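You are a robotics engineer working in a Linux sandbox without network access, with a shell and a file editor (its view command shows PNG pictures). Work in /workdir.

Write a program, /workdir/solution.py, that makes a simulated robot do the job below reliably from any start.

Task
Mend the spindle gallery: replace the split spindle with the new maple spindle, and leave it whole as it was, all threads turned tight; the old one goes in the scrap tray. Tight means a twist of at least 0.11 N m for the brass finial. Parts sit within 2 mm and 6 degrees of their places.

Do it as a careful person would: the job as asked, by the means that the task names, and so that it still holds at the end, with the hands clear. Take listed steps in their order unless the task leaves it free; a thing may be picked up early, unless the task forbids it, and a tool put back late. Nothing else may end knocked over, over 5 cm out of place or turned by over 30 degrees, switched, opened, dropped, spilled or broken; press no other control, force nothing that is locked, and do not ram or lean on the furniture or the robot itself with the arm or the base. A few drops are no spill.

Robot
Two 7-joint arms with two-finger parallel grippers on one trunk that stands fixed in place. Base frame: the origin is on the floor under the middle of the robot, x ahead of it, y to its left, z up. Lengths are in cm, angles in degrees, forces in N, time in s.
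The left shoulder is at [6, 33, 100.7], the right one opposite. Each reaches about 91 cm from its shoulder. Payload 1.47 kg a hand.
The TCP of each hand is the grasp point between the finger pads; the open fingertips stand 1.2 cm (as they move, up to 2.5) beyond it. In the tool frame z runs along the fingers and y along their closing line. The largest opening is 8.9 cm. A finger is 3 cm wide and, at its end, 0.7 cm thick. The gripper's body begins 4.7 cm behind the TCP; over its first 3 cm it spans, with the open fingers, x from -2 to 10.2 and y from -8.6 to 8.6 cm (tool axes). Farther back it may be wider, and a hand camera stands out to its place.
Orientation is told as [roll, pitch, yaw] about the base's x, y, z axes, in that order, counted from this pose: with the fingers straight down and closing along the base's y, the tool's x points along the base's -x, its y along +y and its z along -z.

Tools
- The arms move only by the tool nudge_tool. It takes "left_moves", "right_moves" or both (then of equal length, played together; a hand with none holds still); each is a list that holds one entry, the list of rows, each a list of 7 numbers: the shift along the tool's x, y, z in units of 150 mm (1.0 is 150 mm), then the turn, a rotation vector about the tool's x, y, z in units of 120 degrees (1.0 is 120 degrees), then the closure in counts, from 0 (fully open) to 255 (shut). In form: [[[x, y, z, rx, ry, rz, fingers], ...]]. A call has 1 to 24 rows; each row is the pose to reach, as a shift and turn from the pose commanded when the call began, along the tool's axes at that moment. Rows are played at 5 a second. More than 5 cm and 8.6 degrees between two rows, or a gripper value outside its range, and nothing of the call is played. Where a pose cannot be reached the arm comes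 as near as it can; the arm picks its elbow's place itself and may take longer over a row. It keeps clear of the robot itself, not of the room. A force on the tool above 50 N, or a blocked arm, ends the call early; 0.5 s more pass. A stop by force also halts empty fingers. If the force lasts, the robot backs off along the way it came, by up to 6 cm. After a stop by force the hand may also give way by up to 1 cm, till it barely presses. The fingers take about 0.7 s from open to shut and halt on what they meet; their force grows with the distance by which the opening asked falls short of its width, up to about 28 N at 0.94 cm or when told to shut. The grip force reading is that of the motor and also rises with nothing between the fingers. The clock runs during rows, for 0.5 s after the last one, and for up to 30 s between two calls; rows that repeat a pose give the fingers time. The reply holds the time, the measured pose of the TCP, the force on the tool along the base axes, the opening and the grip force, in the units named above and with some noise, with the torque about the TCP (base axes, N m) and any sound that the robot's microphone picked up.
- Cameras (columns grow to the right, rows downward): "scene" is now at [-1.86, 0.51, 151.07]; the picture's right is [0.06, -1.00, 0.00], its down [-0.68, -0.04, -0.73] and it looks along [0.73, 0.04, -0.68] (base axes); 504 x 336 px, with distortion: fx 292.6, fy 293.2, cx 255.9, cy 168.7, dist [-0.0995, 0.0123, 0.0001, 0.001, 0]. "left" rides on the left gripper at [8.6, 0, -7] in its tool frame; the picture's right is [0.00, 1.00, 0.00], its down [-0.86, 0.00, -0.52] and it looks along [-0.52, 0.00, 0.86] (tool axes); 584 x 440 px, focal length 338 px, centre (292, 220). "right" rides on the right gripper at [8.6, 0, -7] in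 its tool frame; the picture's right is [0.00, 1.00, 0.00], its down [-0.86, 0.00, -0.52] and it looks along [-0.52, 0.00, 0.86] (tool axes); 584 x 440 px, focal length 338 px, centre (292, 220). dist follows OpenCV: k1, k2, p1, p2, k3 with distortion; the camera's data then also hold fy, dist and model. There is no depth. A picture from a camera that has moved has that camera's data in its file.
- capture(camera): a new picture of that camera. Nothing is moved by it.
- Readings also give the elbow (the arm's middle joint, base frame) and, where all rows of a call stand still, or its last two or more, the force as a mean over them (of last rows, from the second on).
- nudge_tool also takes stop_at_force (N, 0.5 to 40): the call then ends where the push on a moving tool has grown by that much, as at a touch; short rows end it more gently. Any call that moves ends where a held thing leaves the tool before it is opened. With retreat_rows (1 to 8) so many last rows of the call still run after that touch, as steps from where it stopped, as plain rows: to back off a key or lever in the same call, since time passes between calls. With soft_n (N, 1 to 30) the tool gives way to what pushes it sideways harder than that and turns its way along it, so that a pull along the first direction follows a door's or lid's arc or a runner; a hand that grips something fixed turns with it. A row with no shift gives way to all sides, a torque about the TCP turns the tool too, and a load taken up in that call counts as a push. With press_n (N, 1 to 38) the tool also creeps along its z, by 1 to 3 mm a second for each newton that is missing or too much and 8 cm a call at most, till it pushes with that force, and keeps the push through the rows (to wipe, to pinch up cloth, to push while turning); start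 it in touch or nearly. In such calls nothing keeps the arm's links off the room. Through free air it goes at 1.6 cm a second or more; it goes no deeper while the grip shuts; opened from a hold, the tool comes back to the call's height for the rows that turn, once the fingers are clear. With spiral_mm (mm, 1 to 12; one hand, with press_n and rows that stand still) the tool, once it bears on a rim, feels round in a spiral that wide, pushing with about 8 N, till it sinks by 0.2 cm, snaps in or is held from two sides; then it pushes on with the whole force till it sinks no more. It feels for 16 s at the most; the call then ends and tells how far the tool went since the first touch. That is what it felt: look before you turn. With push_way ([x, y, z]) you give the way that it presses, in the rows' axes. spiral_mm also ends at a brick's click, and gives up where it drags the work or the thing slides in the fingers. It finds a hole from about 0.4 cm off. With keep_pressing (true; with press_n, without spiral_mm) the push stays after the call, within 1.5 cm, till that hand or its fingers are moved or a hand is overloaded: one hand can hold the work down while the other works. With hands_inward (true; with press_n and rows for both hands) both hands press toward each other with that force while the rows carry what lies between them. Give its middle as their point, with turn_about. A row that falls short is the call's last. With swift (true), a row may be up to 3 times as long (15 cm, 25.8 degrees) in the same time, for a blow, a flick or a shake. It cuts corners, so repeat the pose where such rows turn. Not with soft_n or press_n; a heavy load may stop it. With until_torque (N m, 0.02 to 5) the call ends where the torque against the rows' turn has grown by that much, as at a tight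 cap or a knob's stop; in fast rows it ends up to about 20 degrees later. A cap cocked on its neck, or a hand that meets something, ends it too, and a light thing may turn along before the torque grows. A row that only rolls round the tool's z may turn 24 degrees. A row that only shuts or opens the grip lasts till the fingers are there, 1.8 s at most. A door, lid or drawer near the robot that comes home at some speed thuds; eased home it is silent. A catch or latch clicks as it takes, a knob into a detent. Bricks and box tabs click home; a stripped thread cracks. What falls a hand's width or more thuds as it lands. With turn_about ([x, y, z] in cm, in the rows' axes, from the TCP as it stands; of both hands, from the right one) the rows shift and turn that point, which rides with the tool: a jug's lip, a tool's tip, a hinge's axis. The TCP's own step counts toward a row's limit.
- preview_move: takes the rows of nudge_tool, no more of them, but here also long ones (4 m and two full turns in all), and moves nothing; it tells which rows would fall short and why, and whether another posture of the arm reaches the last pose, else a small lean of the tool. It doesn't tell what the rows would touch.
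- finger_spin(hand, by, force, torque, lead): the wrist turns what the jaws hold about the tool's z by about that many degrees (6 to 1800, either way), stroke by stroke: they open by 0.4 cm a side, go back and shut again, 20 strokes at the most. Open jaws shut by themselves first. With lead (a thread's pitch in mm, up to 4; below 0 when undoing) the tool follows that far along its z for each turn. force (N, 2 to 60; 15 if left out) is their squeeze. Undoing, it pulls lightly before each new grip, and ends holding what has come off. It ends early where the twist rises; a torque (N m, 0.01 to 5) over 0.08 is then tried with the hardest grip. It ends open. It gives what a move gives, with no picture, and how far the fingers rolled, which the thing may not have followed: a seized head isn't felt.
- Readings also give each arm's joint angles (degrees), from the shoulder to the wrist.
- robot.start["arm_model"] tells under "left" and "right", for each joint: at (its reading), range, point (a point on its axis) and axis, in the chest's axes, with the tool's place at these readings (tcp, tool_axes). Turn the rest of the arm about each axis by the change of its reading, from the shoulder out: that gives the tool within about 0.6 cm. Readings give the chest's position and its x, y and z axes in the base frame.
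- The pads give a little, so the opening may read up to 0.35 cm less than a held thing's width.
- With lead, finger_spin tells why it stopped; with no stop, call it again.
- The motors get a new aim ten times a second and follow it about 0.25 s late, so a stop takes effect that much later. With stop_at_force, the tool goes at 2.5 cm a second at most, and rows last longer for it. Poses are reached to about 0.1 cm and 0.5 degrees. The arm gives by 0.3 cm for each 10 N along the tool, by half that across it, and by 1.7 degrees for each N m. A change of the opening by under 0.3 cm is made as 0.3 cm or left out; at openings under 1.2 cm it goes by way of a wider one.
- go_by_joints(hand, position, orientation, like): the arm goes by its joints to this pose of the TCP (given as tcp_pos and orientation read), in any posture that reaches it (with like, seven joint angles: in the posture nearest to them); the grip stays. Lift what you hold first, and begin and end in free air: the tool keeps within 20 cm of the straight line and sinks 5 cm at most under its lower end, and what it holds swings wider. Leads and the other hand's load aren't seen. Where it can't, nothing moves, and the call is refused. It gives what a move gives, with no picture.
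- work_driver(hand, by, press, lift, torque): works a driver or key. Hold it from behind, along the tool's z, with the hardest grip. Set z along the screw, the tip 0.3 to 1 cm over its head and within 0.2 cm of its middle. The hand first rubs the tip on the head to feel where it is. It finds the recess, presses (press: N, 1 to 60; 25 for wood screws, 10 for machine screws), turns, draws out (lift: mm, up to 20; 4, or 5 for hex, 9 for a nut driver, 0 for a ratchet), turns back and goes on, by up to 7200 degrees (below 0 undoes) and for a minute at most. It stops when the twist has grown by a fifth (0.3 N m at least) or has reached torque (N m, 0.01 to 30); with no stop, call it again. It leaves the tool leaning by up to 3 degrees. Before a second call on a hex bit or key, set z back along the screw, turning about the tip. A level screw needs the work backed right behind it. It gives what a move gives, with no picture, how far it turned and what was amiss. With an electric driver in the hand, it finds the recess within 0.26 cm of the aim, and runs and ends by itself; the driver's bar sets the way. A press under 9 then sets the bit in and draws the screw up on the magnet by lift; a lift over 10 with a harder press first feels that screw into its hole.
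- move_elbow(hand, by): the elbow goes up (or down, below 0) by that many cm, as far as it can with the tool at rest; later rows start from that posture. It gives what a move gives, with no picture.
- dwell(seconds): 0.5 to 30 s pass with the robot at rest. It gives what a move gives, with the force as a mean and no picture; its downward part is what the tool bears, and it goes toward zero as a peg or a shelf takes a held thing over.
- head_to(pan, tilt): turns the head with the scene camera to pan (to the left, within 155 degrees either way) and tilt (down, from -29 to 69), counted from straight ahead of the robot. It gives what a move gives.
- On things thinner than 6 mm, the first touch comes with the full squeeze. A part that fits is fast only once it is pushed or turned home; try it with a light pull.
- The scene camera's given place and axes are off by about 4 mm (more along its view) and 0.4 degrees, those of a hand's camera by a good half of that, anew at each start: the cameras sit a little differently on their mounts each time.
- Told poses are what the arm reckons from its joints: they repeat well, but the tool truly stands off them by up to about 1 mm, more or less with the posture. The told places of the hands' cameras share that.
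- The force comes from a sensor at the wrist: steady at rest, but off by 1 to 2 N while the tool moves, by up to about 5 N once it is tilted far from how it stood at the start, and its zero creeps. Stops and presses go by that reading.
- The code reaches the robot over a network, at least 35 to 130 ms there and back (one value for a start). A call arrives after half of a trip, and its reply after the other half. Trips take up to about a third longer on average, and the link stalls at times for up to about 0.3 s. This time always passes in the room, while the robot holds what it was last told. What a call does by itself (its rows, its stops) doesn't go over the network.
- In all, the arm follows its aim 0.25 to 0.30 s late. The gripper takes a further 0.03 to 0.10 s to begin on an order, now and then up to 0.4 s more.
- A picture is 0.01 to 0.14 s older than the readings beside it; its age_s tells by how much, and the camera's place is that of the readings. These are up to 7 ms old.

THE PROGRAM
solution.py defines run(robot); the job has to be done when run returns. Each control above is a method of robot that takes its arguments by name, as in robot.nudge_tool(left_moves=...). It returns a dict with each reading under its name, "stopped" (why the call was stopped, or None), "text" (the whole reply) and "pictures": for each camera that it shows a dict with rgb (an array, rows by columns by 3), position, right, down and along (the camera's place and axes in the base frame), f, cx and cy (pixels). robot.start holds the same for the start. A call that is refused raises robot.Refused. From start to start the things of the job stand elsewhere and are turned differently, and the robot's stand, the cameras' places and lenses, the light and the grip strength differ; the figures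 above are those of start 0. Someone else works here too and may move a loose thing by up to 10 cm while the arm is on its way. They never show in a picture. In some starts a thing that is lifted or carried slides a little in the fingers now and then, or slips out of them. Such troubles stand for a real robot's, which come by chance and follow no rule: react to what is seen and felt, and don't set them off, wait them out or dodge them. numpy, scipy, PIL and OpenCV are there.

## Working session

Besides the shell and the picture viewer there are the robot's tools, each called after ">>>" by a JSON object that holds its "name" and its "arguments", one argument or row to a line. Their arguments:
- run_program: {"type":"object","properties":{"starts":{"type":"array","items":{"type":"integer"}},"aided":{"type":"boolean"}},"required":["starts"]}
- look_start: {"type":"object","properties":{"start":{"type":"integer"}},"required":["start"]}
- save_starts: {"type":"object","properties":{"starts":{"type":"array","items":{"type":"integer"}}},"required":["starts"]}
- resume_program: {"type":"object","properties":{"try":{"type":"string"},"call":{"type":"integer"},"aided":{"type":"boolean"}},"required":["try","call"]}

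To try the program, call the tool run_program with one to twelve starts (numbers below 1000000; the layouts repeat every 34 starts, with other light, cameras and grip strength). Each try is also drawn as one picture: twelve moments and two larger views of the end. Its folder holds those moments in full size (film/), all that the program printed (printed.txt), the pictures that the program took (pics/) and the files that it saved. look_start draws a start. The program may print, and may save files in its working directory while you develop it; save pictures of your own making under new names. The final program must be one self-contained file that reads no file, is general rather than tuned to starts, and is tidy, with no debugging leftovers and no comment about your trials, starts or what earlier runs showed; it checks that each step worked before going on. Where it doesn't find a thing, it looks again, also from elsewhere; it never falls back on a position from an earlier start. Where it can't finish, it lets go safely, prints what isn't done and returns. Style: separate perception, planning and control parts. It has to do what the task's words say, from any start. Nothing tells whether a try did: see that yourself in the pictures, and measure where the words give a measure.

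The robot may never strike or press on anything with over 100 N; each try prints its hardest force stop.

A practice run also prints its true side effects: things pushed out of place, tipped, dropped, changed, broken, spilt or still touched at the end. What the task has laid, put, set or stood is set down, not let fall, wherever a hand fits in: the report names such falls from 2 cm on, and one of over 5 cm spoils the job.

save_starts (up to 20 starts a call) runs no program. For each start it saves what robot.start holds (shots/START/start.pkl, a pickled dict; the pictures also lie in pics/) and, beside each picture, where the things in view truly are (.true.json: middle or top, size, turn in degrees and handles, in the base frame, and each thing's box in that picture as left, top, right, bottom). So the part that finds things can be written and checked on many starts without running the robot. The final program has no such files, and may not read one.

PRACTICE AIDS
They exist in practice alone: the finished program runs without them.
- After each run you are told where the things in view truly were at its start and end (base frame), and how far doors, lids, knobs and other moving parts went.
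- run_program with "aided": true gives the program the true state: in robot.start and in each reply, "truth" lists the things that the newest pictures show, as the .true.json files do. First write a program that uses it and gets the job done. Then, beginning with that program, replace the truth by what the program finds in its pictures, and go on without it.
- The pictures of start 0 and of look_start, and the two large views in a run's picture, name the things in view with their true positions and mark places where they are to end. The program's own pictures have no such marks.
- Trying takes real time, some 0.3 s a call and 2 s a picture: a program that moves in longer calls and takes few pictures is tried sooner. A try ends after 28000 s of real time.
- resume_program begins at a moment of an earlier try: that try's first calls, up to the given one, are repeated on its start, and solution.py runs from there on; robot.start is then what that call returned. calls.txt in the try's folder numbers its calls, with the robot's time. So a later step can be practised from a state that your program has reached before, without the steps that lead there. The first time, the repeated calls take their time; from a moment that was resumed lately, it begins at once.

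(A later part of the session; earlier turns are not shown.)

```bash
cd /workdir; for d in runs/055*/; do echo $d; grep -E "seek|TRUE|BRING trial|MISHAP|RECOV" $d/trace.txt | cut -c1-130 | head -22; done
```

```text
runs/055_start226/
 207  330 BRING trial 0
 265  397   seek rail 14 mark 0.84 [15.15 11.89  0.69] err [ 0.09 -0.09 -0.15] tilt 0/0
 265  397 TRUE (array([15.2, 12. ,  0.8]), 0, 90.0)
 315  472 RECOVERED
 323  481   seek rail 14 mark 0.89 [46.04 11.97  0.72] err [ 0.12 -0.01 -0.12] tilt 0/0
 323  481 TRUE (array([46. , 12.1,  0.8]), 0, -90.0)
 323  481 BRING trial 1
 384  570   seek rail 14 mark 0.84 [ 1.86 11.93  0.7 ] err [ 0.08  0.01 -0.14] tilt 0/0
 384  570 TRUE (array([ 1.8, 12. ,  0.8]), 0, 90.0)
 437  649 RECOVERED
 445  658   seek rail 14 mark 0.89 [45.97 12.15  0.66] err [ 0.04  0.02 -0.18] tilt 0/0
 445  658 TRUE (array([45.9, 12.2,  0.8]), 0, -90.0)
 445  658 BRING trial 2
 509  745   seek rail 14 mark 0.85 [40.01 11.91  0.69] err [ 0.1  -0.04 -0.15] tilt 0/0
 509  745 TRUE (array([40. , 12. ,  0.8]), 0, 90.0)
 613  872 RECOVERED
runs/055_start230/
 281  468 BRING trial 0
 337  536   seek rail 14 mark 0.84 [15.05 11.87  0.7 ] err [-0.07 -0.   -0.09] tilt 0/0
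 337  536 TRUE (array([15. , 11.8,  0.8]), 0, 90.0)
 394  618 RECOVERED
 402  627   seek rail 14 mark 0.86 [45.87 11.83  0.71] err [-0.04  0.03 -0.07] tilt 0/0
 402  627 TRUE (array([45.8, 11.8,  0.8]), 0, -90.0)
 402  627 BRING trial 1
 407  657 MISHAP rail the rail is not where it was [57.96 59.57 86.03] y90 l25.0 4.64
 417  671   seek rail 14 mark 0.93 [48.86  5.62  0.7 ] err [-0.03  0.01 -0.08] tilt 1/0
 417  671 TRUE (array([48.8,  5.6,  0.8]), 0, -86.0)
 479  760   seek rail 14 mark 0.83 [ 1.95 11.96  0.69] err [-0.05  0.1  -0.09] tilt 0/0
 479  760 TRUE (array([ 1.8, 11.9,  0.8]), 0, 90.0)
 538  841 RECOVERED
 546  850   seek rail 14 mark 0.87 [45.98 11.78  0.67] err [ 0.01  0.03 -0.11] tilt 0/0
 546  850 TRUE (array([45.9, 11.8,  0.8]), 0, -90.0)
 546  850 BRING trial 2
 609  934   seek rail 14 mark 0.83 [39.84 12.01  0.76] err [-0.01  0.09 -0.02] tilt 0/0
 609  934 TRUE (array([39.7, 12. ,  0.8]), 0, 90.0)
 713 1059 RECOVERED
runs/055_start238/
 269  446 BRING trial 0
 327  512   seek rail 14 mark 0.85 [14.87 11.94  0.69] err [-0.08  0.12 -0.  ] tilt 0/0
 327  512 TRUE (array([14.7, 11.9,  0.7]), 0, 90.0)
 379  587 RECOVERED
 387  596   seek rail 14 mark 0.89 [45.97 12.08  0.67] err [-0.02  0.22 -0.02] tilt 0/0
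 387  596 TRUE (array([45.7, 12.1,  0.7]), 0, -90.0)
 387  596 BRING trial 1
 392  627 MISHAP rail the rail is not where it was [57.76 54.77 86.08] y90 l25.0 4.65
 402  640   seek rail 14 mark 0.87 [52.   12.69  0.65] err [-0.03  0.16 -0.04] tilt 0/0
 402  640 TRUE (array([51.8, 12.7,  0.7]), 0, -91.0)
 461  727   seek rail 14 mark 0.83 [ 1.97 11.84  0.68] err [ 0.01  0.13 -0.02] tilt 0/0
 461  727 TRUE (array([ 1.8, 11.9,  0.7]), 0, 90.0)
 518  805 RECOVERED
 526  814   seek rail 14 mark 0.88 [45.95 12.03  0.64] err [-0.07  0.1  -0.05] tilt 0/0
 526  814 TRUE (array([45.8, 12. ,  0.7]), 0, -90.0)
 526  814 BRING trial 2
 584  894   seek rail 14 mark 0.86 [39.93 11.98  0.64] err [-0.03  0.19 -0.05] tilt 0/0
 584  894 TRUE (array([39.7, 12. ,  0.7]), 0, 90.0)
 687 1020 RECOVERED
runs/055_start239/
 212  326 BRING trial 0
 270  391   seek rail 14 mark 0.82 [14.93 12.06  0.63] err [ 0.01 -0.04 -0.1 ] tilt 0/0
 270  391 TRUE (array([15. , 12.1,  0.7]), 0, 90.0)
 324  467 RECOVERED
 332  476   seek rail 14 mark 0.86 [45.82 11.87  0.62] err [-0.08 -0.05 -0.1 ] tilt 0/0
 332  476 TRUE (array([45.9, 11.8,  0.7]), 0, -90.0)
 332  476 BRING trial 1
 391  562   seek rail 14 mark 0.74 [ 2.02 12.08  0.71] err [ 0.03  0.15 -0.01] tilt 0/0
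 391  562 TRUE (array([ 1.9, 12.1,  0.7]), 0, 90.0)
 441  637 RECOVERED
 449  647   seek rail 14 mark 0.85 [45.85 11.77  0.61] err [-0.08 -0.02 -0.12] tilt 0/0
 449  647 TRUE (array([45.9, 11.7,  0.7]), 0, -90.0)
 449  647 BRING trial 2
 509  729   seek rail 14 mark 0.76 [40.03 11.85  0.7 ] err [-0.04  0.16 -0.03] tilt 0/0
 509  729 TRUE (array([39.9, 11.8,  0.7]), 0, 90.0)
 626  864 RECOVERED
```

```bash
cd /workdir; ./build.sh; awk 'length>120' solution.py; grep -n -i -E "truth|open\(|pickle|debug|trial|start [0-9]" solution.py; python3 -m pyflakes solution.py 2>&1 | head; cat src/geometry.py src/control.py
```

```text
1962 solution.py
1362:    def open(self, width):
1455:            self.hand.open(WIDEST)
1511:        hand.open(opening)
1524:            hand.open(hand.width + 1.0)
1738:        hand.open(grasp.opening)
1824:        hand.open(3.7)
1845:            hand.open(3.7)
1881:        hand.open(4.3)
python3.13: No module named pyflakes
"""Mend the spindle gallery: swap the split spindle for the new one and screw the rail down again.

Lengths are in cm, angles in degrees, forces in N and torques in N m, all in the base frame.
"""
from functools import cached_property, lru_cache
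from itertools import islice, product
from typing import NamedTuple

import cv2
import numpy as np
from scipy.spatial.transform import Rotation


class Trouble(Exception):
    """The job cannot go on."""


class Mishap(Exception):
    """A step went wrong in a way that a new look and a new try may mend."""


class Blocked(Mishap):
    """The hand cannot get to where it was meant to go."""


# --------------------------------------------------------------------------------------
# Geometry
# --------------------------------------------------------------------------------------

UP = np.array([0.0, 0.0, 1.0])
FINGERS_DOWN = np.diag([-1.0, 1.0, -1.0])


def rotation(vector):
    """The turn about `vector` by its length in degrees."""
    return cv2.Rodrigues(np.radians(np.asarray(vector, float)))[0]


def turn(axis, degrees):
    return rotation(np.eye(3)["xyz".index(axis)] * degrees)


def wrap(degrees, period=360.0):
    return (degrees + period / 2) % period - period / 2


def bearing(vector):
    return float(np.degrees(np.arctan2(vector[1], vector[0])))


def unit(vector):
    return vector / np.maximum(np.linalg.norm(vector, axis=-1, keepdims=True), 1e-9)


class Pose:
    """A tool pose: fingers down, leaned about their closing line, then turned about the vertical."""

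    def __init__(self, p, yaw, lean=0.0):
        self.p, self.yaw, self.lean = np.array(p, float), float(yaw), float(lean)
        self.R = turn("z", yaw) @ turn("y", lean) @ FINGERS_DOWN

    @classmethod
    def placing(cls, local, point, yaw, lean):
        """The pose that brings `local`, a point in the tool's axes, to `point`."""
        return cls(point - cls(point, yaw, lean).R @ local, yaw, lean)

    def shifted(self, shift):
        return Pose(self.p + shift, self.yaw, self.lean)

    def raised(self, by):
        return self.shifted(UP * by)

    def at_height(self, z):
        return self.raised(z - self.p[2])

    def toward(self, other, part):
        return Pose(self.p + part * (other.p - self.p), self.yaw + part * (other.yaw - self.yaw),
                    self.lean + part * (other.lean - self.lean))

    def swung(self, centre, angle):
        """This pose turned about the vertical through `centre`."""
        return Pose(centre + turn("z", angle) @ (self.p - centre), self.yaw + angle, self.lean)

    def steps(self, goal, length, angle):
        """Poses on the straight way to `goal`, at most `length` and `angle` apart."""
        count = max(np.linalg.norm(goal.p - self.p) / length,
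                    np.hypot(goal.yaw - self.yaw, goal.lean - self.lean) / angle, 1)
        return [self.toward(goal, part) for part in np.linspace(0, 1, int(np.ceil(count)) + 1)[1:]]


# --------------------------------------------------------------------------------------
# Control
# --------------------------------------------------------------------------------------

SHUT, WIDEST, MAX_ROWS = 255, 8.6, 24
HOME_JOINTS = [-18.0, 15.0, 0.0, 100.0, 0.0, 65.0, 0.0]


class Hand:
    """One arm with its gripper. `pose` is the pose that it was last sent to."""

    def __init__(self, robot, side):
        self.robot, self.side, self.reply, self.closure = robot, side, robot.start, 0
        self.take_measured_pose()

    def read(self, name):
        return np.array(self.reply[f"{self.side}_{name}"], float)

    @property
    def width(self):
        return float(self.read("width"))

    @property
    def tool(self):
        """The fingers as they are measured to stand."""
        R = Rotation.from_euler("xyz", self.read("orientation"), degrees=True).as_matrix() @ FINGERS_DOWN
        return fingers(round(self.width, 1)).at(self.read("tcp_pos"), R)

    @property
    def flipped(self):
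        """Whether the wrist has turned over into the posture in which it reaches less."""
        roll, bend = self.read("joint angles")[4:6]
        return abs(roll) > 90 and bend < 0

    def take_measured_pose(self):
        tool = self.origin = self.tool
        middle = free_yaw(self.side, tool.p)
        self.pose = Pose(tool.p, middle + wrap(bearing(tool.R[:, 1]) - 90 - middle),
                         np.degrees(np.arctan2(tool.R[2, 0], -tool.R[2, 2])))

    def moves(self, poses):
        """`poses` as the rows of a call."""
        rows, before = [], np.zeros(3)
        for pose in poses:
            angles = Rotation.from_matrix(self.origin.R.T @ pose.R).as_rotvec(degrees=True)
            before = min(angles, angles - 360 * unit(angles), key=lambda way: np.linalg.norm(way - before))
            rows.append([*((pose.p - self.origin.p) @ self.origin.R / 15).tolist(), *(before / 120).tolist(),
                         self.closure])
        return {f"{self.side}_moves": [rows]}

    def can_follow(self, way):
        poses = [pose for one, other in zip([self.pose, *way], way) for pose in one.steps(other, 15, 30)]
        poses = poses[::-1][::len(poses) // MAX_ROWS + 1][::-1]
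        return "fall short" not in self.robot.preview_move(**self.moves(poses))["text"]

    def play(self, poses, **options):
        """Go through `poses`, one a row. False where the twist that `until_torque` asks for ends it."""
        for first in range(0, len(poses), MAX_ROWS):
            rows = poses[first:first + MAX_ROWS]
            self.reply = self.robot.nudge_tool(**self.moves(rows), **options)
            self.pose = self.origin = rows[-1]
            if self.reply["stopped"]:
                self.take_measured_pose()
                if "until_torque" in options and "torque" in self.reply["stopped"]:
                    return False
                raise Mishap(self.reply["stopped"].split(";")[0])
        return True

    def line(self, goal, step=3.0, **options):
        """Go straight to `goal`, gently at both ends, and check that the tool has come there."""
        poses = self.pose.steps(goal, step, 7.5)
        if len(poses) > 2:
            poses = [self.pose.toward(poses[0], 0.4), *poses[:-1], poses[-2].toward(goal, 0.7), goal]
        self.play(poses, **options)
        if np.linalg.norm(self.tool.p - goal.p) > 0.7 or np.abs(self.tool.R - goal.R).max() > 0.06:
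            self.take_measured_pose()
            raise Mishap("the arm fell short")

    def settle(self, goal, **options):
        """Go to `goal` in free air, and take out what the arm reads itself to be off."""
        self.line(goal, **options)
        for _ in range(4):
            tool = self.tool
            if (np.abs(tool.p - goal.p) < [0.055, 0.055, 0.1]).all() and np.abs(tool.R - goal.R).max() < 0.005:
                break
            self.origin = tool
            self.play([goal])

    def straighten(self):
        """Take out a sideways tilt that a stop has left the tool with."""
        tilt = Rotation.from_matrix(self.pose.R @ self.origin.R.T).as_rotvec(degrees=True)
        if np.linalg.norm(tilt) > 1:
            between = [Body([], self.pose.p, rotation(tilt * k / 12) @ self.origin.R) for k in range(1, 12)]
            self.play([*between, self.pose])

    def unfold(self, goal):
        """Go to `goal` by the joints, into the posture with the elbow up."""
        angles = Rotation.from_matrix(goal.R @ FINGERS_DOWN).as_euler("xyz", degrees=True)
        self.reply = self.robot.go_by_joints(hand=self.side, position=goal.p.tolist(),
                                             orientation=angles.tolist(), like=HOME_JOINTS)
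        self.wrench()
        self.take_measured_pose()

    def start_over(self):
        """Rise, come as near to home as this posture lets the arm, and take the usual posture there."""
        goal = home(self.side)
        for pose in (within_reach(self.side, self.pose.at_height(goal.p[2])), goal):
            self.play(self.pose.steps(pose, 3, 7.5))
        self.unfold(goal)

    def open(self, width):
        closure = int(np.clip(round((WIDEST - width) * 30.4), 0, SHUT))
        if closure != self.closure:
            self.closure = closure
            self.play([self.pose])

    def shut(self):
        self.closure = SHUT
        self.play([self.pose])

    def wrench(self):
        """The force and the torque on the tool at rest, in one row."""
        self.reply = self.robot.dwell(seconds=0.5)
        return np.r_[self.read("mean force"), self.read("wrist_torque")]

    def creep(self, by, limit, zero, step=0.1):
        """Step up or down. False where the force against that grows beyond `limit`."""
        for pose in self.pose.steps(self.pose.raised(by), step, 1):
            self.play([pose])
            against = -np.sign(by)
            if against * (self.read("ft_force")[2] - zero[2]) > limit and against * (self.wrench() - zero)[2] > limit:
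                return False
        return True

    def feel_down(self, by, limit):
        """Step down, giving way to what pushes sideways, till the load is borne or caught at one end."""
        zero, start, borne = self.wrench(), self.pose, 0
        force, torque = np.zeros((2, 3))
        while self.pose.p[2] > start.p[2] - by and borne < 4:
            step, twist = np.zeros(3), 0.0
            if np.hypot(*force[:2]) > 0.6 and np.hypot(*(self.pose.p - start.p)[:2]) < 0.3:
                step = 0.05 * unit(force * [1, 1, 0])
            if abs(torque[2]) > 0.15 and abs(self.pose.yaw - start.yaw) < 1.5:
                twist = np.copysign(0.3, torque[2])
            if force[2] > limit or abs(torque @ self.pose.R[:, 1]) > 0.15:
                borne += 1
                if not step.any() and not twist:
                    break
            else:
                step[2] = -0.1
            self.play([self.pose.shifted(step).swung(self.pose.p, twist)])
            force, torque = np.split(self.wrench() - zero, 2)


class Arms:
    """Both hands with the cameras. One hand is at work at a time; `hold` is how its `load` lies in it."""

    def __init__(self, robot):
        self.robot = robot
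        self.hands = {side: Hand(robot, side) for side in SHOULDERS}
        self.cameras = {name: Camera() for name in ("scene", *SHOULDERS)}
        self.hand = self.hands["left"]
        self.world = self.load = self.hold = self.first_hold = None

    def use(self, side):
        if side != self.hand.side:
            self.travel(home(self.hand.side))
            self.hand = self.hands[side]
            self.world.move_base(self.cameras[side].base or self.world.base)
        return self.hand

    def way_to(self, goal):
        """The lowest free way to `goal` that the arm can follow, or None."""
        hand = self.hand
        ways = routes(self.world, hand.side, hand.pose, goal, hand.width, self.hold)
        return next(filter(hand.can_follow, ways), None)

    def travel(self, goal):
        """Bring the hand and its load to `goal`; the last descent stops at a touch."""
        hand = self.hand
        way = self.way_to(goal) if self.load or not hand.flipped else None
        if not way and not self.load:
            hand.start_over()
            way = self.way_to(goal)
        if not way:
            raise Blocked("no free way for the hand")
        for pose in way:
            if np.linalg.norm(pose.p - hand.pose.p) > 0.01 or not np.allclose(pose.R, hand.pose.R, atol=0.001):
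                low = pose.p[2] < min(hand.pose.p[2] - 1, self.world.bench + FINIAL_SEAT)
                hand.line(pose, 2.0 if self.load else 3.0, **({"stop_at_force": 6} if low else {}))

    def look(self):
        side = self.hand.side
        return View(self.robot.capture(camera=side)["pictures"][side], self.cameras[side], self.hand.tool)

    def look_at(self, spot, side=None):
        """A view of `spot` from above, by the hand at work unless that is empty and too far away."""
        side = side or self.hand.side
        if not self.load and np.linalg.norm((spot - SHOULDERS[side])[:2]) > 80:
            side = nearest_first(spot)[0]
        self.use(side)
        self.travel(lookout(side, spot))
        if not self.load:
            self.hand.open(WIDEST)
        return self.look()

    def look_from_head(self, direction=None):
        if direction:
            self.robot.head_to(pan=direction[0], tilt=direction[1])
        return View(self.robot.capture(camera="scene")["pictures"]["scene"], self.cameras["scene"])

    def holding(self):
        return self.load is not None and self.hand.width > 0.3

    def take_over(self, part, hold):
        self.load, self.hold, self.first_hold, part.state = part, hold, hold, "held"

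    def pinch(self, part, hold):
        """Shut the fingers on `part` and check them by their opening."""
        self.hand.shut()
        self.take_over(part, hold)
        if not -0.45 < self.hand.width - thickness(hold) < 0.3:
            self.let_go(max(self.hand.width, thickness(hold)) + 1.0, "lost")
            raise Mishap(f"the fingers did not close on the {part.name}")

    def check_hold(self):
        """See how the load lies in the fingers now, from higher up if it does not show. Gives the view."""
        hand = self.hand
        for rise in (0, 3, 3):
            if rise:
                hand.line(within_reach(hand.side, hand.pose.raised(rise)), 1.5)
            view = self.look()
            if not self.holding():
                raise Mishap(f"the {self.load.name} is not in the fingers")
            seen = see_hold(view, self.world, self.load, hand.tool, [self.first_hold, self.hold])
            if seen:
                self.hold = pinched(seen.riding(hand.pose), self.load.kind, hand.pose).at(seen.p)
                break
        return view

    def draw_off(self, zero):
        """Pull the load lightly up from where it sits. Where it holds fast, set it back and give False."""
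        hand, start = self.hand, self.hand.pose
        if all(hand.creep(by, limit, zero, by / 4) for by, limit in self.load.kind.pulls):
            return True
        hand.line(start)
        return False

    def lower(self):
        """Lower the hand till the load or the fingers touch down."""
        hand = self.hand
        if hand.creep(self.world.bench - 0.6 - hand.tool.cloud()[:, 2].min(), 1.5, hand.wrench(), 0.15):
            raise Mishap("nothing bears it there")

    def let_go(self, opening, state):
        """Open the fingers and take the hand up from the part."""
        hand, part = self.hand, self.load
        part.body, part.state = self.hold.riding(hand.tool), state
        self.load = self.hold = None
        hand.open(opening)
        hand.line(within_reach(hand.side, hand.pose.raised(rise_over(part.body, hand.pose))), 1.5)

    def recover(self):
        """After a mishap, bring the hand into free air. What it cannot lift freely, it lets go."""
        hand = self.hand
        hand.straighten()
        zero = hand.wrench()
        if self.holding() and self.draw_off(zero):
            return
        if self.load:
            return self.let_go(hand.width + 1.0, "lost")
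        if hand.closure == SHUT:
            hand.open(hand.width + 1.0)
        if hand.pose.p[2] < self.world.bench + FINIAL_SEAT + 7:
            hand.line(within_reach(hand.side, hand.pose.raised(5)), stop_at_force=10)
```

>>> {"name": "run_program", "arguments": {
  "starts": [312,313,314,315,316,317,318,319,320,321,322,323]
}}

```text
start 312: the program ran to its end; ended at 1265 s after 915 calls; force stops 0; side effects: none; picture: runs/056_start312/film.png
truly, at the start (base frame, cm): maple spindle middle [60.0, 14.5, 86.1], turned -90.0 degrees; new maple spindle middle [57.0, 29.5, 85.1], turned -90.0 degrees; maple spindle middle [60.0, 6.0, 86.1], turned -90.0 degrees; maple spindle middle [60.0, 1.7, 86.1], turned -90.0 degrees; maple spindle middle [60.0, -2.5, 86.1], turned -90.0 degrees; gallery rail middle [60.0, 6.0, 90.3], turned -90.0 degrees; brass finial middle [60.0, 18.8, 92.7], turned -90.0 degrees; brass finial middle [60.0, -6.8, 92.7], turned -90.0 degrees; split spindle middle [60.0, 10.2, 86.1], turned -90.0 degrees; scrap tray top [57.0, -18.5, 80.4], turned -90.0 degrees; scrap tray middle [57.0, -18.5, 81.2], turned -90.0 degrees; lid middle [75.5, -20.5, 99.3], turned -110.0 degrees
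truly, at the end (base frame, cm): maple spindle middle [60.1, 14.4, 86.1], turned -91.0 degrees; new maple spindle middle [60.0, 10.1, 86.1], turned -91.0 degrees; maple spindle middle [60.0, 5.9, 86.1], turned -90.0 degrees; maple spindle middle [60.0, 1.7, 86.1], turned -90.0 degrees; maple spindle middle [60.0, -2.6, 86.1], turned -90.0 degrees; gallery rail middle [60.0, 5.9, 90.3], turned -90.0 degrees; brass finial middle [60.1, 18.7, 92.7], turned -126.0 degrees; brass finial middle [59.9, -6.9, 92.7], turned -108.0 degrees; split spindle middle [57.3, -18.5, 81.1], turned 90.0 degrees; scrap tray top [57.0, -18.5, 80.4], turned -90.0 degrees; scrap tray middle [57.0, -18.5, 81.2], turned -90.0 degrees; lid middle [75.5, -20.5, 99.3], turned -110.0 degrees
With the rail: stopped in row 11 (left hand): the held thing left the tool. Trying again.
With the rail: stopped in row 20 (left hand): the held thing left the tool. Trying again.
With the left finial: stopped in row 7 (left hand): the held thing left the tool. Trying again.
With the left finial: stopped in row 6 (left hand): the held thing left the tool. Trying again.
The gallery is mended, its finials are tight and the split spindle lies in the tray.

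start 313: the program ran to its end; ended at 1209 s after 882 calls; force stops 0; side effects: none; picture: runs/056_start313/film.png
truly, at the start (base frame, cm): maple spindle middle [60.0, 9.5, 86.1], turned -90.0 degrees; new maple spindle middle [57.0, 24.5, 85.1], turned -90.0 degrees; maple spindle middle [60.0, 1.0, 86.1], turned -90.0 degrees; maple spindle middle [60.0, -3.2, 86.1], turned -90.0 degrees; maple spindle middle [60.0, -7.5, 86.1], turned -90.0 degrees; gallery rail middle [60.0, 1.0, 90.3], turned -90.0 degrees; brass finial middle [60.0, 13.8, 92.7], turned -90.0 degrees; brass finial middle [60.0, -11.8, 92.7], turned -90.0 degrees; split spindle middle [60.0, 5.3, 86.1], turned -90.0 degrees; scrap tray top [57.0, -23.5, 80.4], turned -90.0 degrees; scrap tray middle [57.0, -23.5, 81.2], turned -90.0 degrees; gallery base middle [60.0, 1.0, 86.3], turned -90.0 degrees
truly, at the end (base frame, cm): maple spindle middle [60.0, 9.4, 86.1], turned -90.0 degrees; new maple spindle middle [60.0, 5.1, 86.1], turned -90.0 degrees; maple spindle middle [60.0, 0.9, 86.1], turned -90.0 degrees; maple spindle middle [60.0, -3.4, 86.1], turned -90.0 degrees; maple spindle middle [60.0, -7.6, 86.1], turned -89.0 degrees; gallery rail middle [60.0, 0.9, 90.3], turned -90.0 degrees; brass finial middle [60.0, 13.7, 92.7], turned -117.0 degrees; brass finial middle [60.0, -11.9, 92.7], turned -119.0 degrees; split spindle middle [57.3, -24.6, 81.0], turned -89.0 degrees; scrap tray top [57.0, -23.5, 80.4], turned -90.0 degrees; scrap tray middle [57.0, -23.5, 81.2], turned -90.0 degrees; lid middle [75.5, -25.5, 99.3], turned -110.0 degrees; honey dye bottle middle [75.5, -25.5, 89.9], turned -110.0 degrees; dyed maple slat middle [76.0,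 55.5, 82.8], turned -90.0 degrees
With the rail: stopped in row 20 (left hand): the held thing left the tool. Trying again.
The gallery is mended, its finials are tight and the split spindle lies in the tray.

start 314: the program ran to its end; ended at 1187 s after 849 calls; force stops 0; side effects: none; picture: runs/056_start314/film.png
truly, at the start (base frame, cm): maple spindle middle [65.0, 14.5, 86.1], turned -90.0 degrees; new maple spindle middle [62.0, 29.5, 85.1], turned -90.0 degrees; maple spindle middle [65.0, 6.0, 86.1], turned -90.0 degrees; maple spindle middle [65.0, 1.7, 86.1], turned -90.0 degrees; maple spindle middle [65.0, -2.5, 86.1], turned -90.0 degrees; gallery rail middle [65.0, 6.0, 90.3], turned -90.0 degrees; brass finial middle [65.0, 18.8, 92.7], turned -90.0 degrees; brass finial middle [65.0, -6.8, 92.7], turned -90.0 degrees; split spindle middle [65.0, 10.2, 86.1], turned -90.0 degrees; scrap tray top [62.0, -18.5, 80.4], turned -90.0 degrees; scrap tray middle [62.0, -18.5, 81.2], turned -90.0 degrees
truly, at the end (base frame, cm): maple spindle middle [65.0, 14.4, 86.1], turned -90.0 degrees; new maple spindle middle [65.0, 10.2, 86.1], turned -90.0 degrees; maple spindle middle [65.0, 5.9, 86.1], turned -90.0 degrees; maple spindle middle [65.0, 1.7, 86.1], turned -91.0 degrees; maple spindle middle [65.0, -2.6, 86.1], turned -89.0 degrees; gallery rail middle [65.1, 5.9, 90.3], turned -90.0 degrees; brass finial middle [65.0, 18.7, 92.7], turned -125.0 degrees; brass finial middle [65.0, -6.9, 92.7], turned -127.0 degrees; split spindle middle [62.2, -19.2, 81.1], turned 91.0 degrees; scrap tray top [62.0, -18.5, 80.4], turned -90.0 degrees; scrap tray middle [62.0, -18.5, 81.2], turned -90.0 degrees
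With the rail: stopped in row 21 (left hand): the held thing left the tool. Trying again.
With the left finial: the left finial is not where it was. Trying again.
With the left finial: stopped in row 7 (left hand): the held thing left the tool. Trying again.
The gallery is mended, its finials are tight and the split spindle lies in the tray.

start 315: the program ran to its end; ended at 1389 s after 955 calls; force stops 0; side effects: none; picture: runs/056_start315/film.png
truly, at the start (base frame, cm): maple spindle middle [70.0, 19.5, 86.1], turned -90.0 degrees; new maple spindle middle [67.0, 34.5, 85.1], turned -90.0 degrees; maple spindle middle [70.0, 11.0, 86.1], turned -90.0 degrees; maple spindle middle [70.0, 6.7, 86.1], turned -90.0 degrees; maple spindle middle [70.0, 2.5, 86.1], turned -90.0 degrees; gallery rail middle [70.0, 11.0, 90.3], turned -90.0 degrees; brass finial middle [70.0, 23.8, 92.7], turned -90.0 degrees; brass finial middle [70.0, -1.8, 92.7], turned -90.0 degrees; split spindle middle [70.0, 15.2, 86.1], turned -90.0 degrees; scrap tray top [67.0, -13.5, 80.4], turned -90.0 degrees; gallery base middle [70.0, 11.0, 86.3], turned -90.0 degrees
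truly, at the end (base frame, cm): maple spindle middle [70.0, 19.5, 86.1], turned -90.0 degrees; new maple spindle middle [70.0, 15.3, 86.1], turned -90.0 degrees; maple spindle middle [70.0, 11.0, 86.1], turned -90.0 degrees; maple spindle middle [70.0, 6.8, 86.1], turned -90.0 degrees; maple spindle middle [70.0, 2.5, 86.1], turned -89.0 degrees; gallery rail middle [70.1, 11.1, 90.3], turned -90.0 degrees; brass finial middle [70.0, 23.8, 92.7], turned 123.0 degrees; brass finial middle [70.0, -1.8, 92.7], turned -120.0 degrees; split spindle middle [67.0, -14.1, 81.1], turned 90.0 degrees; scrap tray top [67.0, -13.5, 80.4], turned -90.0 degrees
The gallery is mended, its finials are tight and the split spindle lies in the tray.

start 316: the program ran to its end; ended at 1142 s after 791 calls; force stops 0; side effects: none; picture: runs/056_start316/film.png
truly, at the start (base frame, cm): maple spindle middle [65.0, 4.5, 86.1], turned -90.0 degrees; new maple spindle middle [62.0, 19.5, 85.1], turned -90.0 degrees; maple spindle middle [65.0, -4.0, 86.1], turned -90.0 degrees; maple spindle middle [65.0, -8.3, 86.1], turned -90.0 degrees; maple spindle middle [65.0, -12.5, 86.1], turned -90.0 degrees; gallery rail middle [65.0, -4.0, 90.3], turned -90.0 degrees; brass finial middle [65.0, 8.8, 92.7], turned -90.0 degrees; brass finial middle [65.0, -16.8, 92.7], turned -90.0 degrees; split spindle middle [65.0, 0.2, 86.1], turned -90.0 degrees; scrap tray top [62.0, -28.5, 80.4], turned -90.0 degrees; scrap tray middle [62.0, -28.5, 81.2], turned -90.0 degrees; lid middle [80.5, -30.5, 99.3], turned -110.0 degrees; gallery base middle [65.0, -4.0, 86.3], turned -90.0 degrees; honey dye bottle middle [80.5, -30.5, 89.9], turned -110.0 degrees
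truly, at the end (base frame, cm): maple spindle middle [65.1, 4.5, 86.1], turned -90.0 degrees; new maple spindle middle [65.1, 0.3, 86.1], turned -90.0 degrees; maple spindle middle [65.0, -4.0, 86.1], turned -90.0 degrees; maple spindle middle [65.1, -8.2, 86.1], turned -90.0 degrees; maple spindle middle [65.1, -12.5, 86.1], turned -90.0 degrees; gallery rail middle [65.1, -3.9, 90.3], turned -90.0 degrees; brass finial middle [65.0, 8.8, 92.7], turned -117.0 degrees; brass finial middle [65.0, -16.8, 92.7], turned -118.0 degrees; split spindle middle [62.3, -28.5, 81.1], turned 94.0 degrees; scrap tray top [62.0, -28.5, 80.4], turned -90.0 degrees; scrap tray middle [62.0, -28.5, 81.2], turned -90.0 degrees; lid middle [80.5, -30.5, 99.3], turned -110.0 degrees; end rail middle [60.5, 78.5, 87.4], turned 90.0 degrees
With the rail: the rail is not where it was. Trying again.
The gallery is mended, its finials are tight and the split spindle lies in the tray.

start 317: the program ran to its end; ended at 1161 s after 837 calls; force stops 0; side effects: none; picture: runs/056_start317/film.png
truly, at the start (base frame, cm): maple spindle middle [55.0, 19.5, 86.1], turned -90.0 degrees; new maple spindle middle [52.0, 34.5, 85.1], turned -90.0 degrees; maple spindle middle [55.0, 11.0, 86.1], turned -90.0 degrees; maple spindle middle [55.0, 6.7, 86.1], turned -90.0 degrees; maple spindle middle [55.0, 2.5, 86.1], turned -90.0 degrees; gallery rail middle [55.0, 11.0, 90.3], turned -90.0 degrees; brass finial middle [55.0, 23.8, 92.7], turned -90.0 degrees; brass finial middle [55.0, -1.8, 92.7], turned -90.0 degrees; split spindle middle [55.0, 15.2, 86.1], turned -90.0 degrees; scrap tray top [52.0, -13.5, 80.4], turned -90.0 degrees; scrap tray middle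 [52.0, -13.5, 81.2], turned -90.0 degrees; lid middle [70.5, -15.5, 99.3], turned -110.0 degrees; gallery base middle [55.0, 11.0, 86.3], turned -90.0 degrees; honey dye bottle middle [70.5, -15.5, 89.9], turned -110.0 degrees; raw test board middle [68.5, 2.5, 80.7], turned -88.0 degrees
truly, at the end (base frame, cm): maple spindle middle [55.1, 19.4, 86.1], turned -90.0 degrees; new maple spindle middle [55.1, 15.2, 86.1], turned -90.0 degrees; maple spindle middle [55.1, 10.9, 86.1], turned -90.0 degrees; maple spindle middle [55.1, 6.7, 86.1], turned -90.0 degrees; maple spindle middle [55.1, 2.4, 86.1], turned -89.0 degrees; gallery rail middle [55.1, 11.0, 90.3], turned -90.0 degrees; brass finial middle [55.1, 23.7, 92.7], turned -118.0 degrees; brass finial middle [55.0, -1.9, 92.7], turned -119.0 degrees; split spindle middle [52.2, -13.6, 81.1], turned 90.0 degrees; scrap tray top [52.0, -13.5, 80.4], turned -90.0 degrees; lid middle [70.5, -15.5, 99.3], turned -110.0 degrees; scrap tray middle [52.0, -13.5, 81.2], turned -90.0 degrees; dyed maple slat middle [71.0, 65.5, 82.8], turned -90.0 degrees
With the rail: stopped in row 1 (left hand): the held thing left the tool. Trying again.
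With the rail: stopped in row 12 (left hand): the held thing left the tool. Trying again.
The gallery is mended, its finials are tight and the split spindle lies in the tray.

start 318: the program ran to its end; ended at 1147 s after 815 calls; force stops 0; side effects: none; picture: runs/056_start318/film.png
truly, at the start (base frame, cm): maple spindle middle [65.0, 9.5, 86.1], turned -90.0 degrees; new maple spindle middle [62.0, 24.5, 85.1], turned -90.0 degrees; maple spindle middle [65.0, 1.0, 86.1], turned -90.0 degrees; maple spindle middle [65.0, -3.3, 86.1], turned -90.0 degrees; maple spindle middle [65.0, -7.5, 86.1], turned -90.0 degrees; gallery rail middle [65.0, 1.0, 90.3], turned -90.0 degrees; brass finial middle [65.0, 13.8, 92.7], turned -90.0 degrees; brass finial middle [65.0, -11.8, 92.7], turned -90.0 degrees; split spindle middle [65.0, 5.2, 86.1], turned -90.0 degrees; scrap tray top [62.0, -23.5, 80.4], turned -90.0 degrees
truly, at the end (base frame, cm): maple spindle middle [65.1, 9.5, 86.1], turned -91.0 degrees; new maple spindle middle [65.1, 5.3, 86.1], turned -91.0 degrees; maple spindle middle [65.0, 1.0, 86.1], turned -91.0 degrees; maple spindle middle [65.0, -3.3, 86.1], turned -90.0 degrees; maple spindle middle [65.0, -7.5, 86.1], turned -89.0 degrees; gallery rail middle [65.1, 1.0, 90.3], turned -90.0 degrees; brass finial middle [65.1, 13.8, 92.7], turned -136.0 degrees; brass finial middle [64.9, -11.8, 92.7], turned -122.0 degrees; split spindle middle [62.5, -23.6, 81.1], turned -90.0 degrees; scrap tray top [62.0, -23.5, 80.4], turned -90.0 degrees; scrap tray middle [62.0, -23.5, 81.2], turned -90.0 degrees; lid middle [80.5, -25.5, 99.3], turned -110.0 degrees
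With the rail: the rail is not where it was. Trying again.
The gallery is mended, its finials are tight and the split spindle lies in the tray.

start 319: the program ran to its end; ended at 1282 s after 858 calls; force stops 0; side effects: none; picture: runs/056_start319/film.png
truly, at the start (base frame, cm): maple spindle middle [65.0, 19.5, 86.1], turned -90.0 degrees; new maple spindle middle [62.0, 34.5, 85.1], turned -90.0 degrees; maple spindle middle [65.0, 11.0, 86.1], turned -90.0 degrees; maple spindle middle [65.0, 6.7, 86.1], turned -90.0 degrees; maple spindle middle [65.0, 2.5, 86.1], turned -90.0 degrees; gallery rail middle [65.0, 11.0, 90.3], turned -90.0 degrees; brass finial middle [65.0, 23.8, 92.7], turned -90.0 degrees; brass finial middle [65.0, -1.8, 92.7], turned -90.0 degrees; split spindle middle [65.0, 15.2, 86.1], turned -90.0 degrees; scrap tray top [62.0, -13.5, 80.4], turned -90.0 degrees; gallery base middle [65.0, 11.0, 86.3], turned -90.0 degrees; scrap tray middle [62.0, -13.5, 81.2], turned -90.0 degrees
truly, at the end (base frame, cm): maple spindle middle [65.0, 19.5, 86.1], turned -89.0 degrees; new maple spindle middle [65.0, 15.3, 86.1], turned -90.0 degrees; maple spindle middle [65.0, 11.0, 86.1], turned -90.0 degrees; maple spindle middle [65.0, 6.8, 86.1], turned -90.0 degrees; maple spindle middle [65.0, 2.5, 86.1], turned -90.0 degrees; gallery rail middle [65.0, 11.0, 90.3], turned -90.0 degrees; brass finial middle [65.0, 23.8, 92.7], turned -119.0 degrees; brass finial middle [65.1, -1.8, 92.7], turned -1.0 degrees; split spindle middle [62.2, -14.7, 81.0], turned 91.0 degrees; scrap tray top [62.0, -13.5, 80.4], turned -90.0 degrees
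The gallery is mended, its finials are tight and the split spindle lies in the tray.

start 320: the program ran to its end; ended at 1324 s after 901 calls; force stops 0; side effects: none; picture: runs/056_start320/film.png
truly, at the start (base frame, cm): maple spindle middle [70.0, 24.5, 86.1], turned -90.0 degrees; new maple spindle middle [67.0, 39.5, 85.1], turned -90.0 degrees; maple spindle middle [70.0, 16.0, 86.1], turned -90.0 degrees; maple spindle middle [70.0, 11.7, 86.1], turned -90.0 degrees; maple spindle middle [70.0, 7.5, 86.1], turned -90.0 degrees; gallery rail middle [70.0, 16.0, 90.3], turned -90.0 degrees; brass finial middle [70.0, 28.8, 92.7], turned -90.0 degrees; brass finial middle [70.0, 3.2, 92.7], turned -90.0 degrees; split spindle middle [70.0, 20.2, 86.1], turned -90.0 degrees; scrap tray top [67.0, -8.5, 80.4], turned -90.0 degrees; scrap tray middle [67.0, -8.5, 81.2], turned -90.0 degrees; gallery base middle [70.0, 16.0, 86.3], turned -90.0 degrees
truly, at the end (base frame, cm): maple spindle middle [70.0, 24.6, 86.1], turned -90.0 degrees; new maple spindle middle [70.0, 20.3, 86.1], turned -90.0 degrees; maple spindle middle [70.0, 16.1, 86.1], turned -90.0 degrees; maple spindle middle [70.0, 11.8, 86.1], turned -90.0 degrees; maple spindle middle [70.0, 7.6, 86.1], turned -90.0 degrees; gallery rail middle [70.0, 16.1, 90.3], turned -90.0 degrees; brass finial middle [70.0, 28.9, 92.7], turned -108.0 degrees; brass finial middle [69.9, 3.3, 92.7], turned -31.0 degrees; split spindle middle [67.3, -8.1, 81.1], turned -91.0 degrees; scrap tray top [67.0, -8.5, 80.4], turned -90.0 degrees
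The gallery is mended, its finials are tight and the split spindle lies in the tray.

start 321: the program ran to its end; ended at 1070 s after 786 calls; force stops 0; side effects: none; picture: runs/056_start321/film.png
truly, at the start (base frame, cm): maple spindle middle [60.0, 14.5, 86.1], turned -90.0 degrees; new maple spindle middle [57.0, 29.5, 85.1], turned -90.0 degrees; maple spindle middle [60.0, 6.0, 86.1], turned -90.0 degrees; maple spindle middle [60.0, 1.7, 86.1], turned -90.0 degrees; maple spindle middle [60.0, -2.5, 86.1], turned -90.0 degrees; gallery rail middle [60.0, 6.0, 90.3], turned -90.0 degrees; brass finial middle [60.0, 18.8, 92.7], turned -90.0 degrees; brass finial middle [60.0, -6.8, 92.7], turned -90.0 degrees; split spindle middle [60.0, 10.2, 86.1], turned -90.0 degrees; scrap tray top [57.0, -18.5, 80.4], turned -90.0 degrees; scrap tray middle [57.0, -18.5, 81.2], turned -90.0 degrees; end rail middle [55.5, 88.5, 87.4], turned 90.0 degrees; gallery base middle [60.0, 6.0, 86.3], turned -90.0 degrees; end rail middle [61.3, 88.5, 87.4], turned -90.0 degrees
truly, at the end (base frame, cm): maple spindle middle [60.0, 14.5, 86.1], turned -90.0 degrees; new maple spindle middle [60.0, 10.3, 86.1], turned -90.0 degrees; maple spindle middle [60.0, 6.0, 86.1], turned -90.0 degrees; maple spindle middle [60.1, 1.8, 86.1], turned -90.0 degrees; maple spindle middle [60.1, -2.5, 86.1], turned -90.0 degrees; gallery rail middle [60.1, 6.0, 90.3], turned -90.0 degrees; brass finial middle [60.0, 18.8, 92.7], turned -135.0 degrees; brass finial middle [60.1, -6.8, 92.7], turned -120.0 degrees; split spindle middle [57.3, -18.3, 81.1], turned -91.0 degrees; scrap tray top [57.0, -18.5, 80.4], turned -90.0 degrees; scrap tray middle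 [57.0, -18.5, 81.2], turned -90.0 degrees; lid middle [75.5, -20.5, 99.3], turned -110.0 degrees
The gallery is mended, its finials are tight and the split spindle lies in the tray.

start 322: the program ran to its end; ended at 1175 s after 859 calls; force stops 0; side effects: none; picture: runs/056_start322/film.png
truly, at the start (base frame, cm): maple spindle middle [60.0, 9.5, 86.1], turned -90.0 degrees; new maple spindle middle [57.0, 24.5, 85.1], turned -90.0 degrees; maple spindle middle [60.0, 1.0, 86.1], turned -90.0 degrees; maple spindle middle [60.0, -3.3, 86.1], turned -90.0 degrees; maple spindle middle [60.0, -7.5, 86.1], turned -90.0 degrees; gallery rail middle [60.0, 1.0, 90.3], turned -90.0 degrees; brass finial middle [60.0, 13.8, 92.7], turned -90.0 degrees; brass finial middle [60.0, -11.8, 92.7], turned -90.0 degrees; split spindle middle [60.0, 5.2, 86.1], turned -90.0 degrees; scrap tray top [57.0, -23.5, 80.4], turned -90.0 degrees; scrap tray middle [57.0, -23.5, 81.2], turned -90.0 degrees; gallery base middle [60.0, 1.0, 86.3], turned -90.0 degrees; lid middle [75.5, -25.5, 99.3], turned -110.0 degrees
truly, at the end (base frame, cm): maple spindle middle [60.0, 9.6, 86.1], turned -90.0 degrees; new maple spindle middle [60.0, 5.3, 86.1], turned -90.0 degrees; maple spindle middle [60.0, 1.1, 86.1], turned -91.0 degrees; maple spindle middle [60.0, -3.2, 86.1], turned -91.0 degrees; maple spindle middle [59.9, -7.4, 86.1], turned -92.0 degrees; gallery rail middle [59.9, 1.1, 90.3], turned -90.0 degrees; brass finial middle [60.1, 13.9, 92.7], turned 122.0 degrees; brass finial middle [59.9, -11.7, 92.7], turned -118.0 degrees; split spindle middle [57.5, -22.7, 81.0], turned -86.0 degrees; scrap tray top [57.1, -23.1, 80.4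], turned -88.0 degrees; scrap tray middle [57.1, -23.1, 81.2], turned -88.0 degrees; lid middle [75.5, -25.5, 99.3], turned -110.0 degrees; honey dye bottle middle [75.5, -25.5, 89.9], turned -110.0 degrees; dyed maple slat middle [76.0, 55.5, 82.8], turned -90.0 degrees
With the split spindle: stopped in row 8 (right hand): the held thing left the tool. Trying again.
With the split spindle: stopped in row 11 (right hand): the held thing left the tool. Trying again.
The gallery is mended, its finials are tight and the split spindle lies in the tray.

start 323: the program ran to its end; ended at 1089 s after 811 calls; force stops 0; side effects: none; picture: runs/056_start323/film.png
truly, at the start (base frame, cm): maple spindle middle [65.0, 14.5, 86.1], turned -90.0 degrees; new maple spindle middle [62.0, 29.5, 85.1], turned -90.0 degrees; maple spindle middle [65.0, 6.0, 86.1], turned -90.0 degrees; maple spindle middle [65.0, 1.7, 86.1], turned -90.0 degrees; maple spindle middle [65.0, -2.5, 86.1], turned -90.0 degrees; gallery rail middle [65.0, 6.0, 90.3], turned -90.0 degrees; brass finial middle [65.0, 18.8, 92.7], turned -90.0 degrees; brass finial middle [65.0, -6.8, 92.7], turned -90.0 degrees; split spindle middle [65.0, 10.2, 86.1], turned -90.0 degrees; scrap tray top [62.0, -18.5, 80.4], turned -90.0 degrees; gallery base middle [65.0, 6.0, 86.3], turned -90.0 degrees
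truly, at the end (base frame, cm): maple spindle middle [65.0, 14.5, 86.1], turned -90.0 degrees; new maple spindle middle [65.0, 10.3, 86.1], turned -90.0 degrees; maple spindle middle [65.0, 6.0, 86.1], turned -90.0 degrees; maple spindle middle [64.9, 1.8, 86.1], turned -90.0 degrees; maple spindle middle [64.9, -2.5, 86.1], turned -90.0 degrees; gallery rail middle [64.9, 6.0, 90.3], turned -90.0 degrees; brass finial middle [65.1, 18.8, 92.7], turned -120.0 degrees; brass finial middle [64.9, -6.8, 92.7], turned -122.0 degrees; split spindle middle [62.4, -19.1, 81.1], turned 88.0 degrees; scrap tray top [62.0, -18.5, 80.4], turned -90.0 degrees; scrap tray middle [62.0, -18.5, 81.2], turned -90.0 degrees
The gallery is mended, its finials are tight and the split spindle lies in the tray.
```

View /workdir/runs/056_start322/film.png

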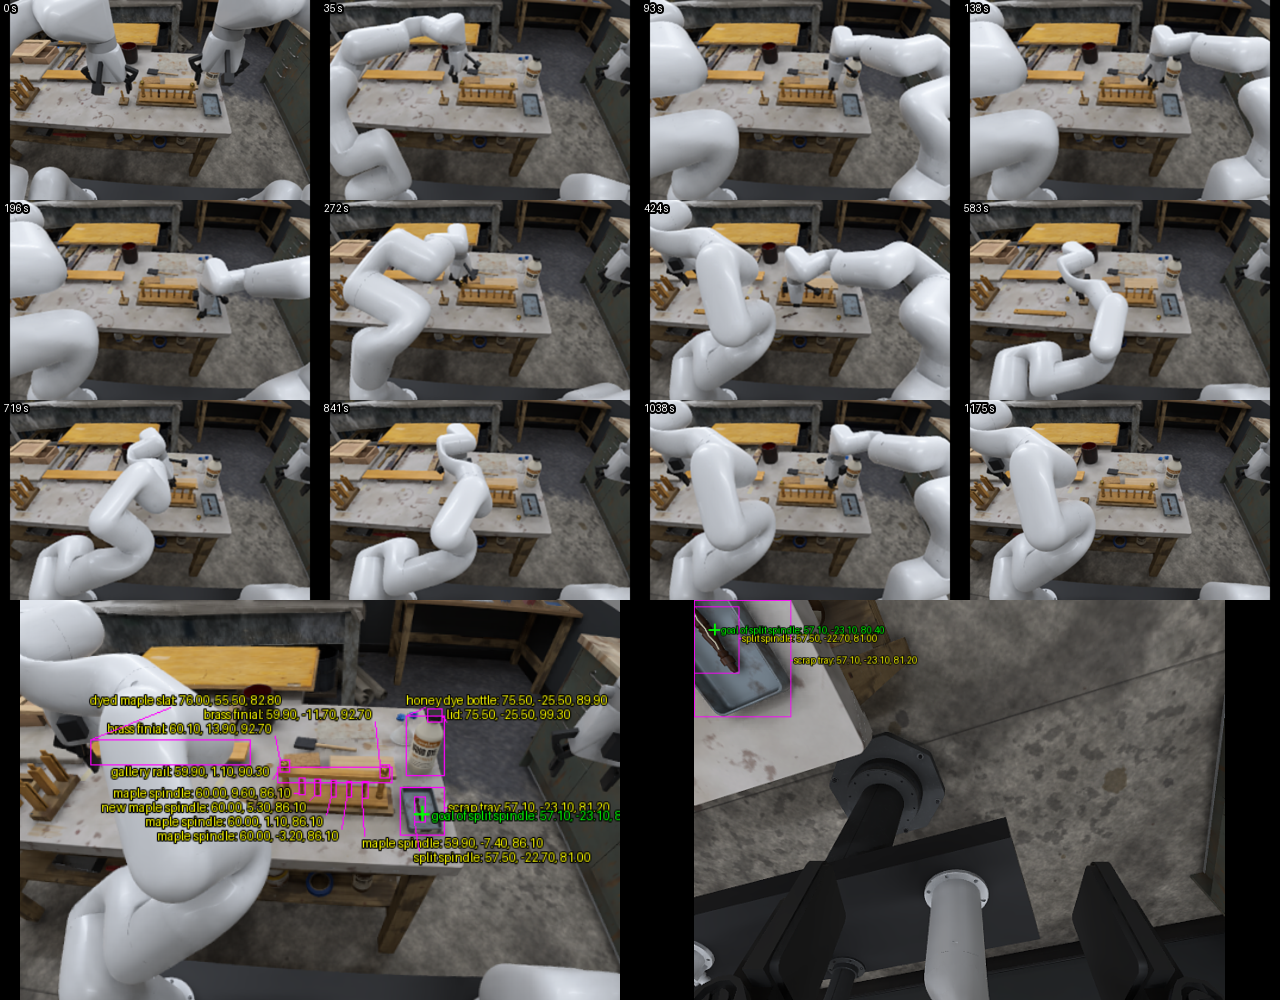

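View /workdir/runs/056_start312/film.png

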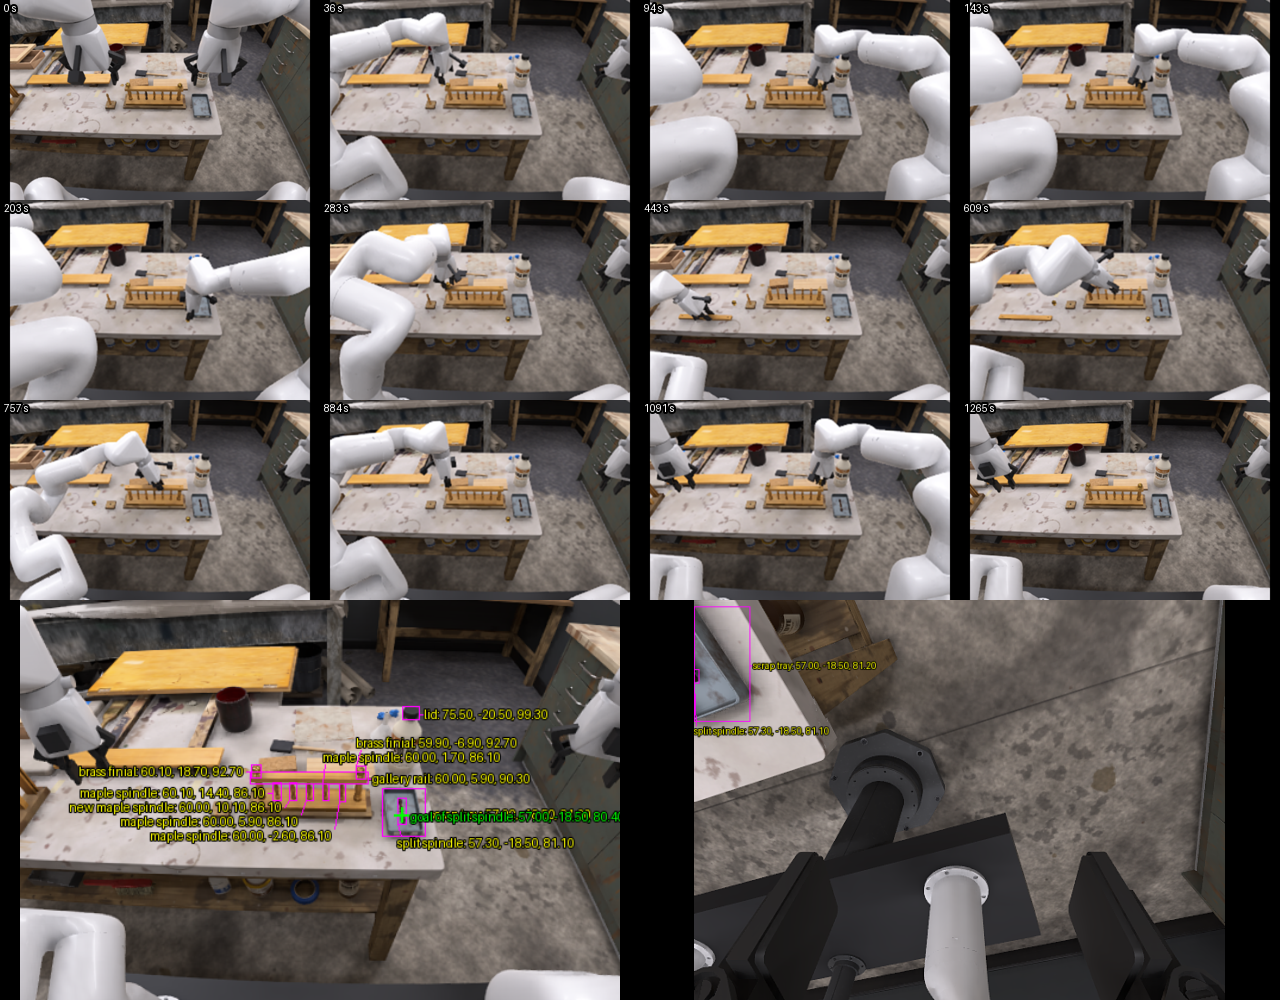

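```bash
cd /workdir; cp solution.py banked_056.py; rm -rf src_056; cp -r src src_056; cmp solution.py runs/056_start322/solution.py && echo same; head -5 runs/056_start322/calls.txt | cut -c1-250; grep -n -i -E "stop|left the tool" runs/056_start322/calls.txt | cut -c1-200 | grep -v stop_at | head; ls runs/056_start322/pics | wc -l
```

```text
same
1 3.4 s go_by_joints
2 4.4 s dwell
3 7.9 s go_by_joints
4 9.0 s dwell
5 9.0 s capture
128
```

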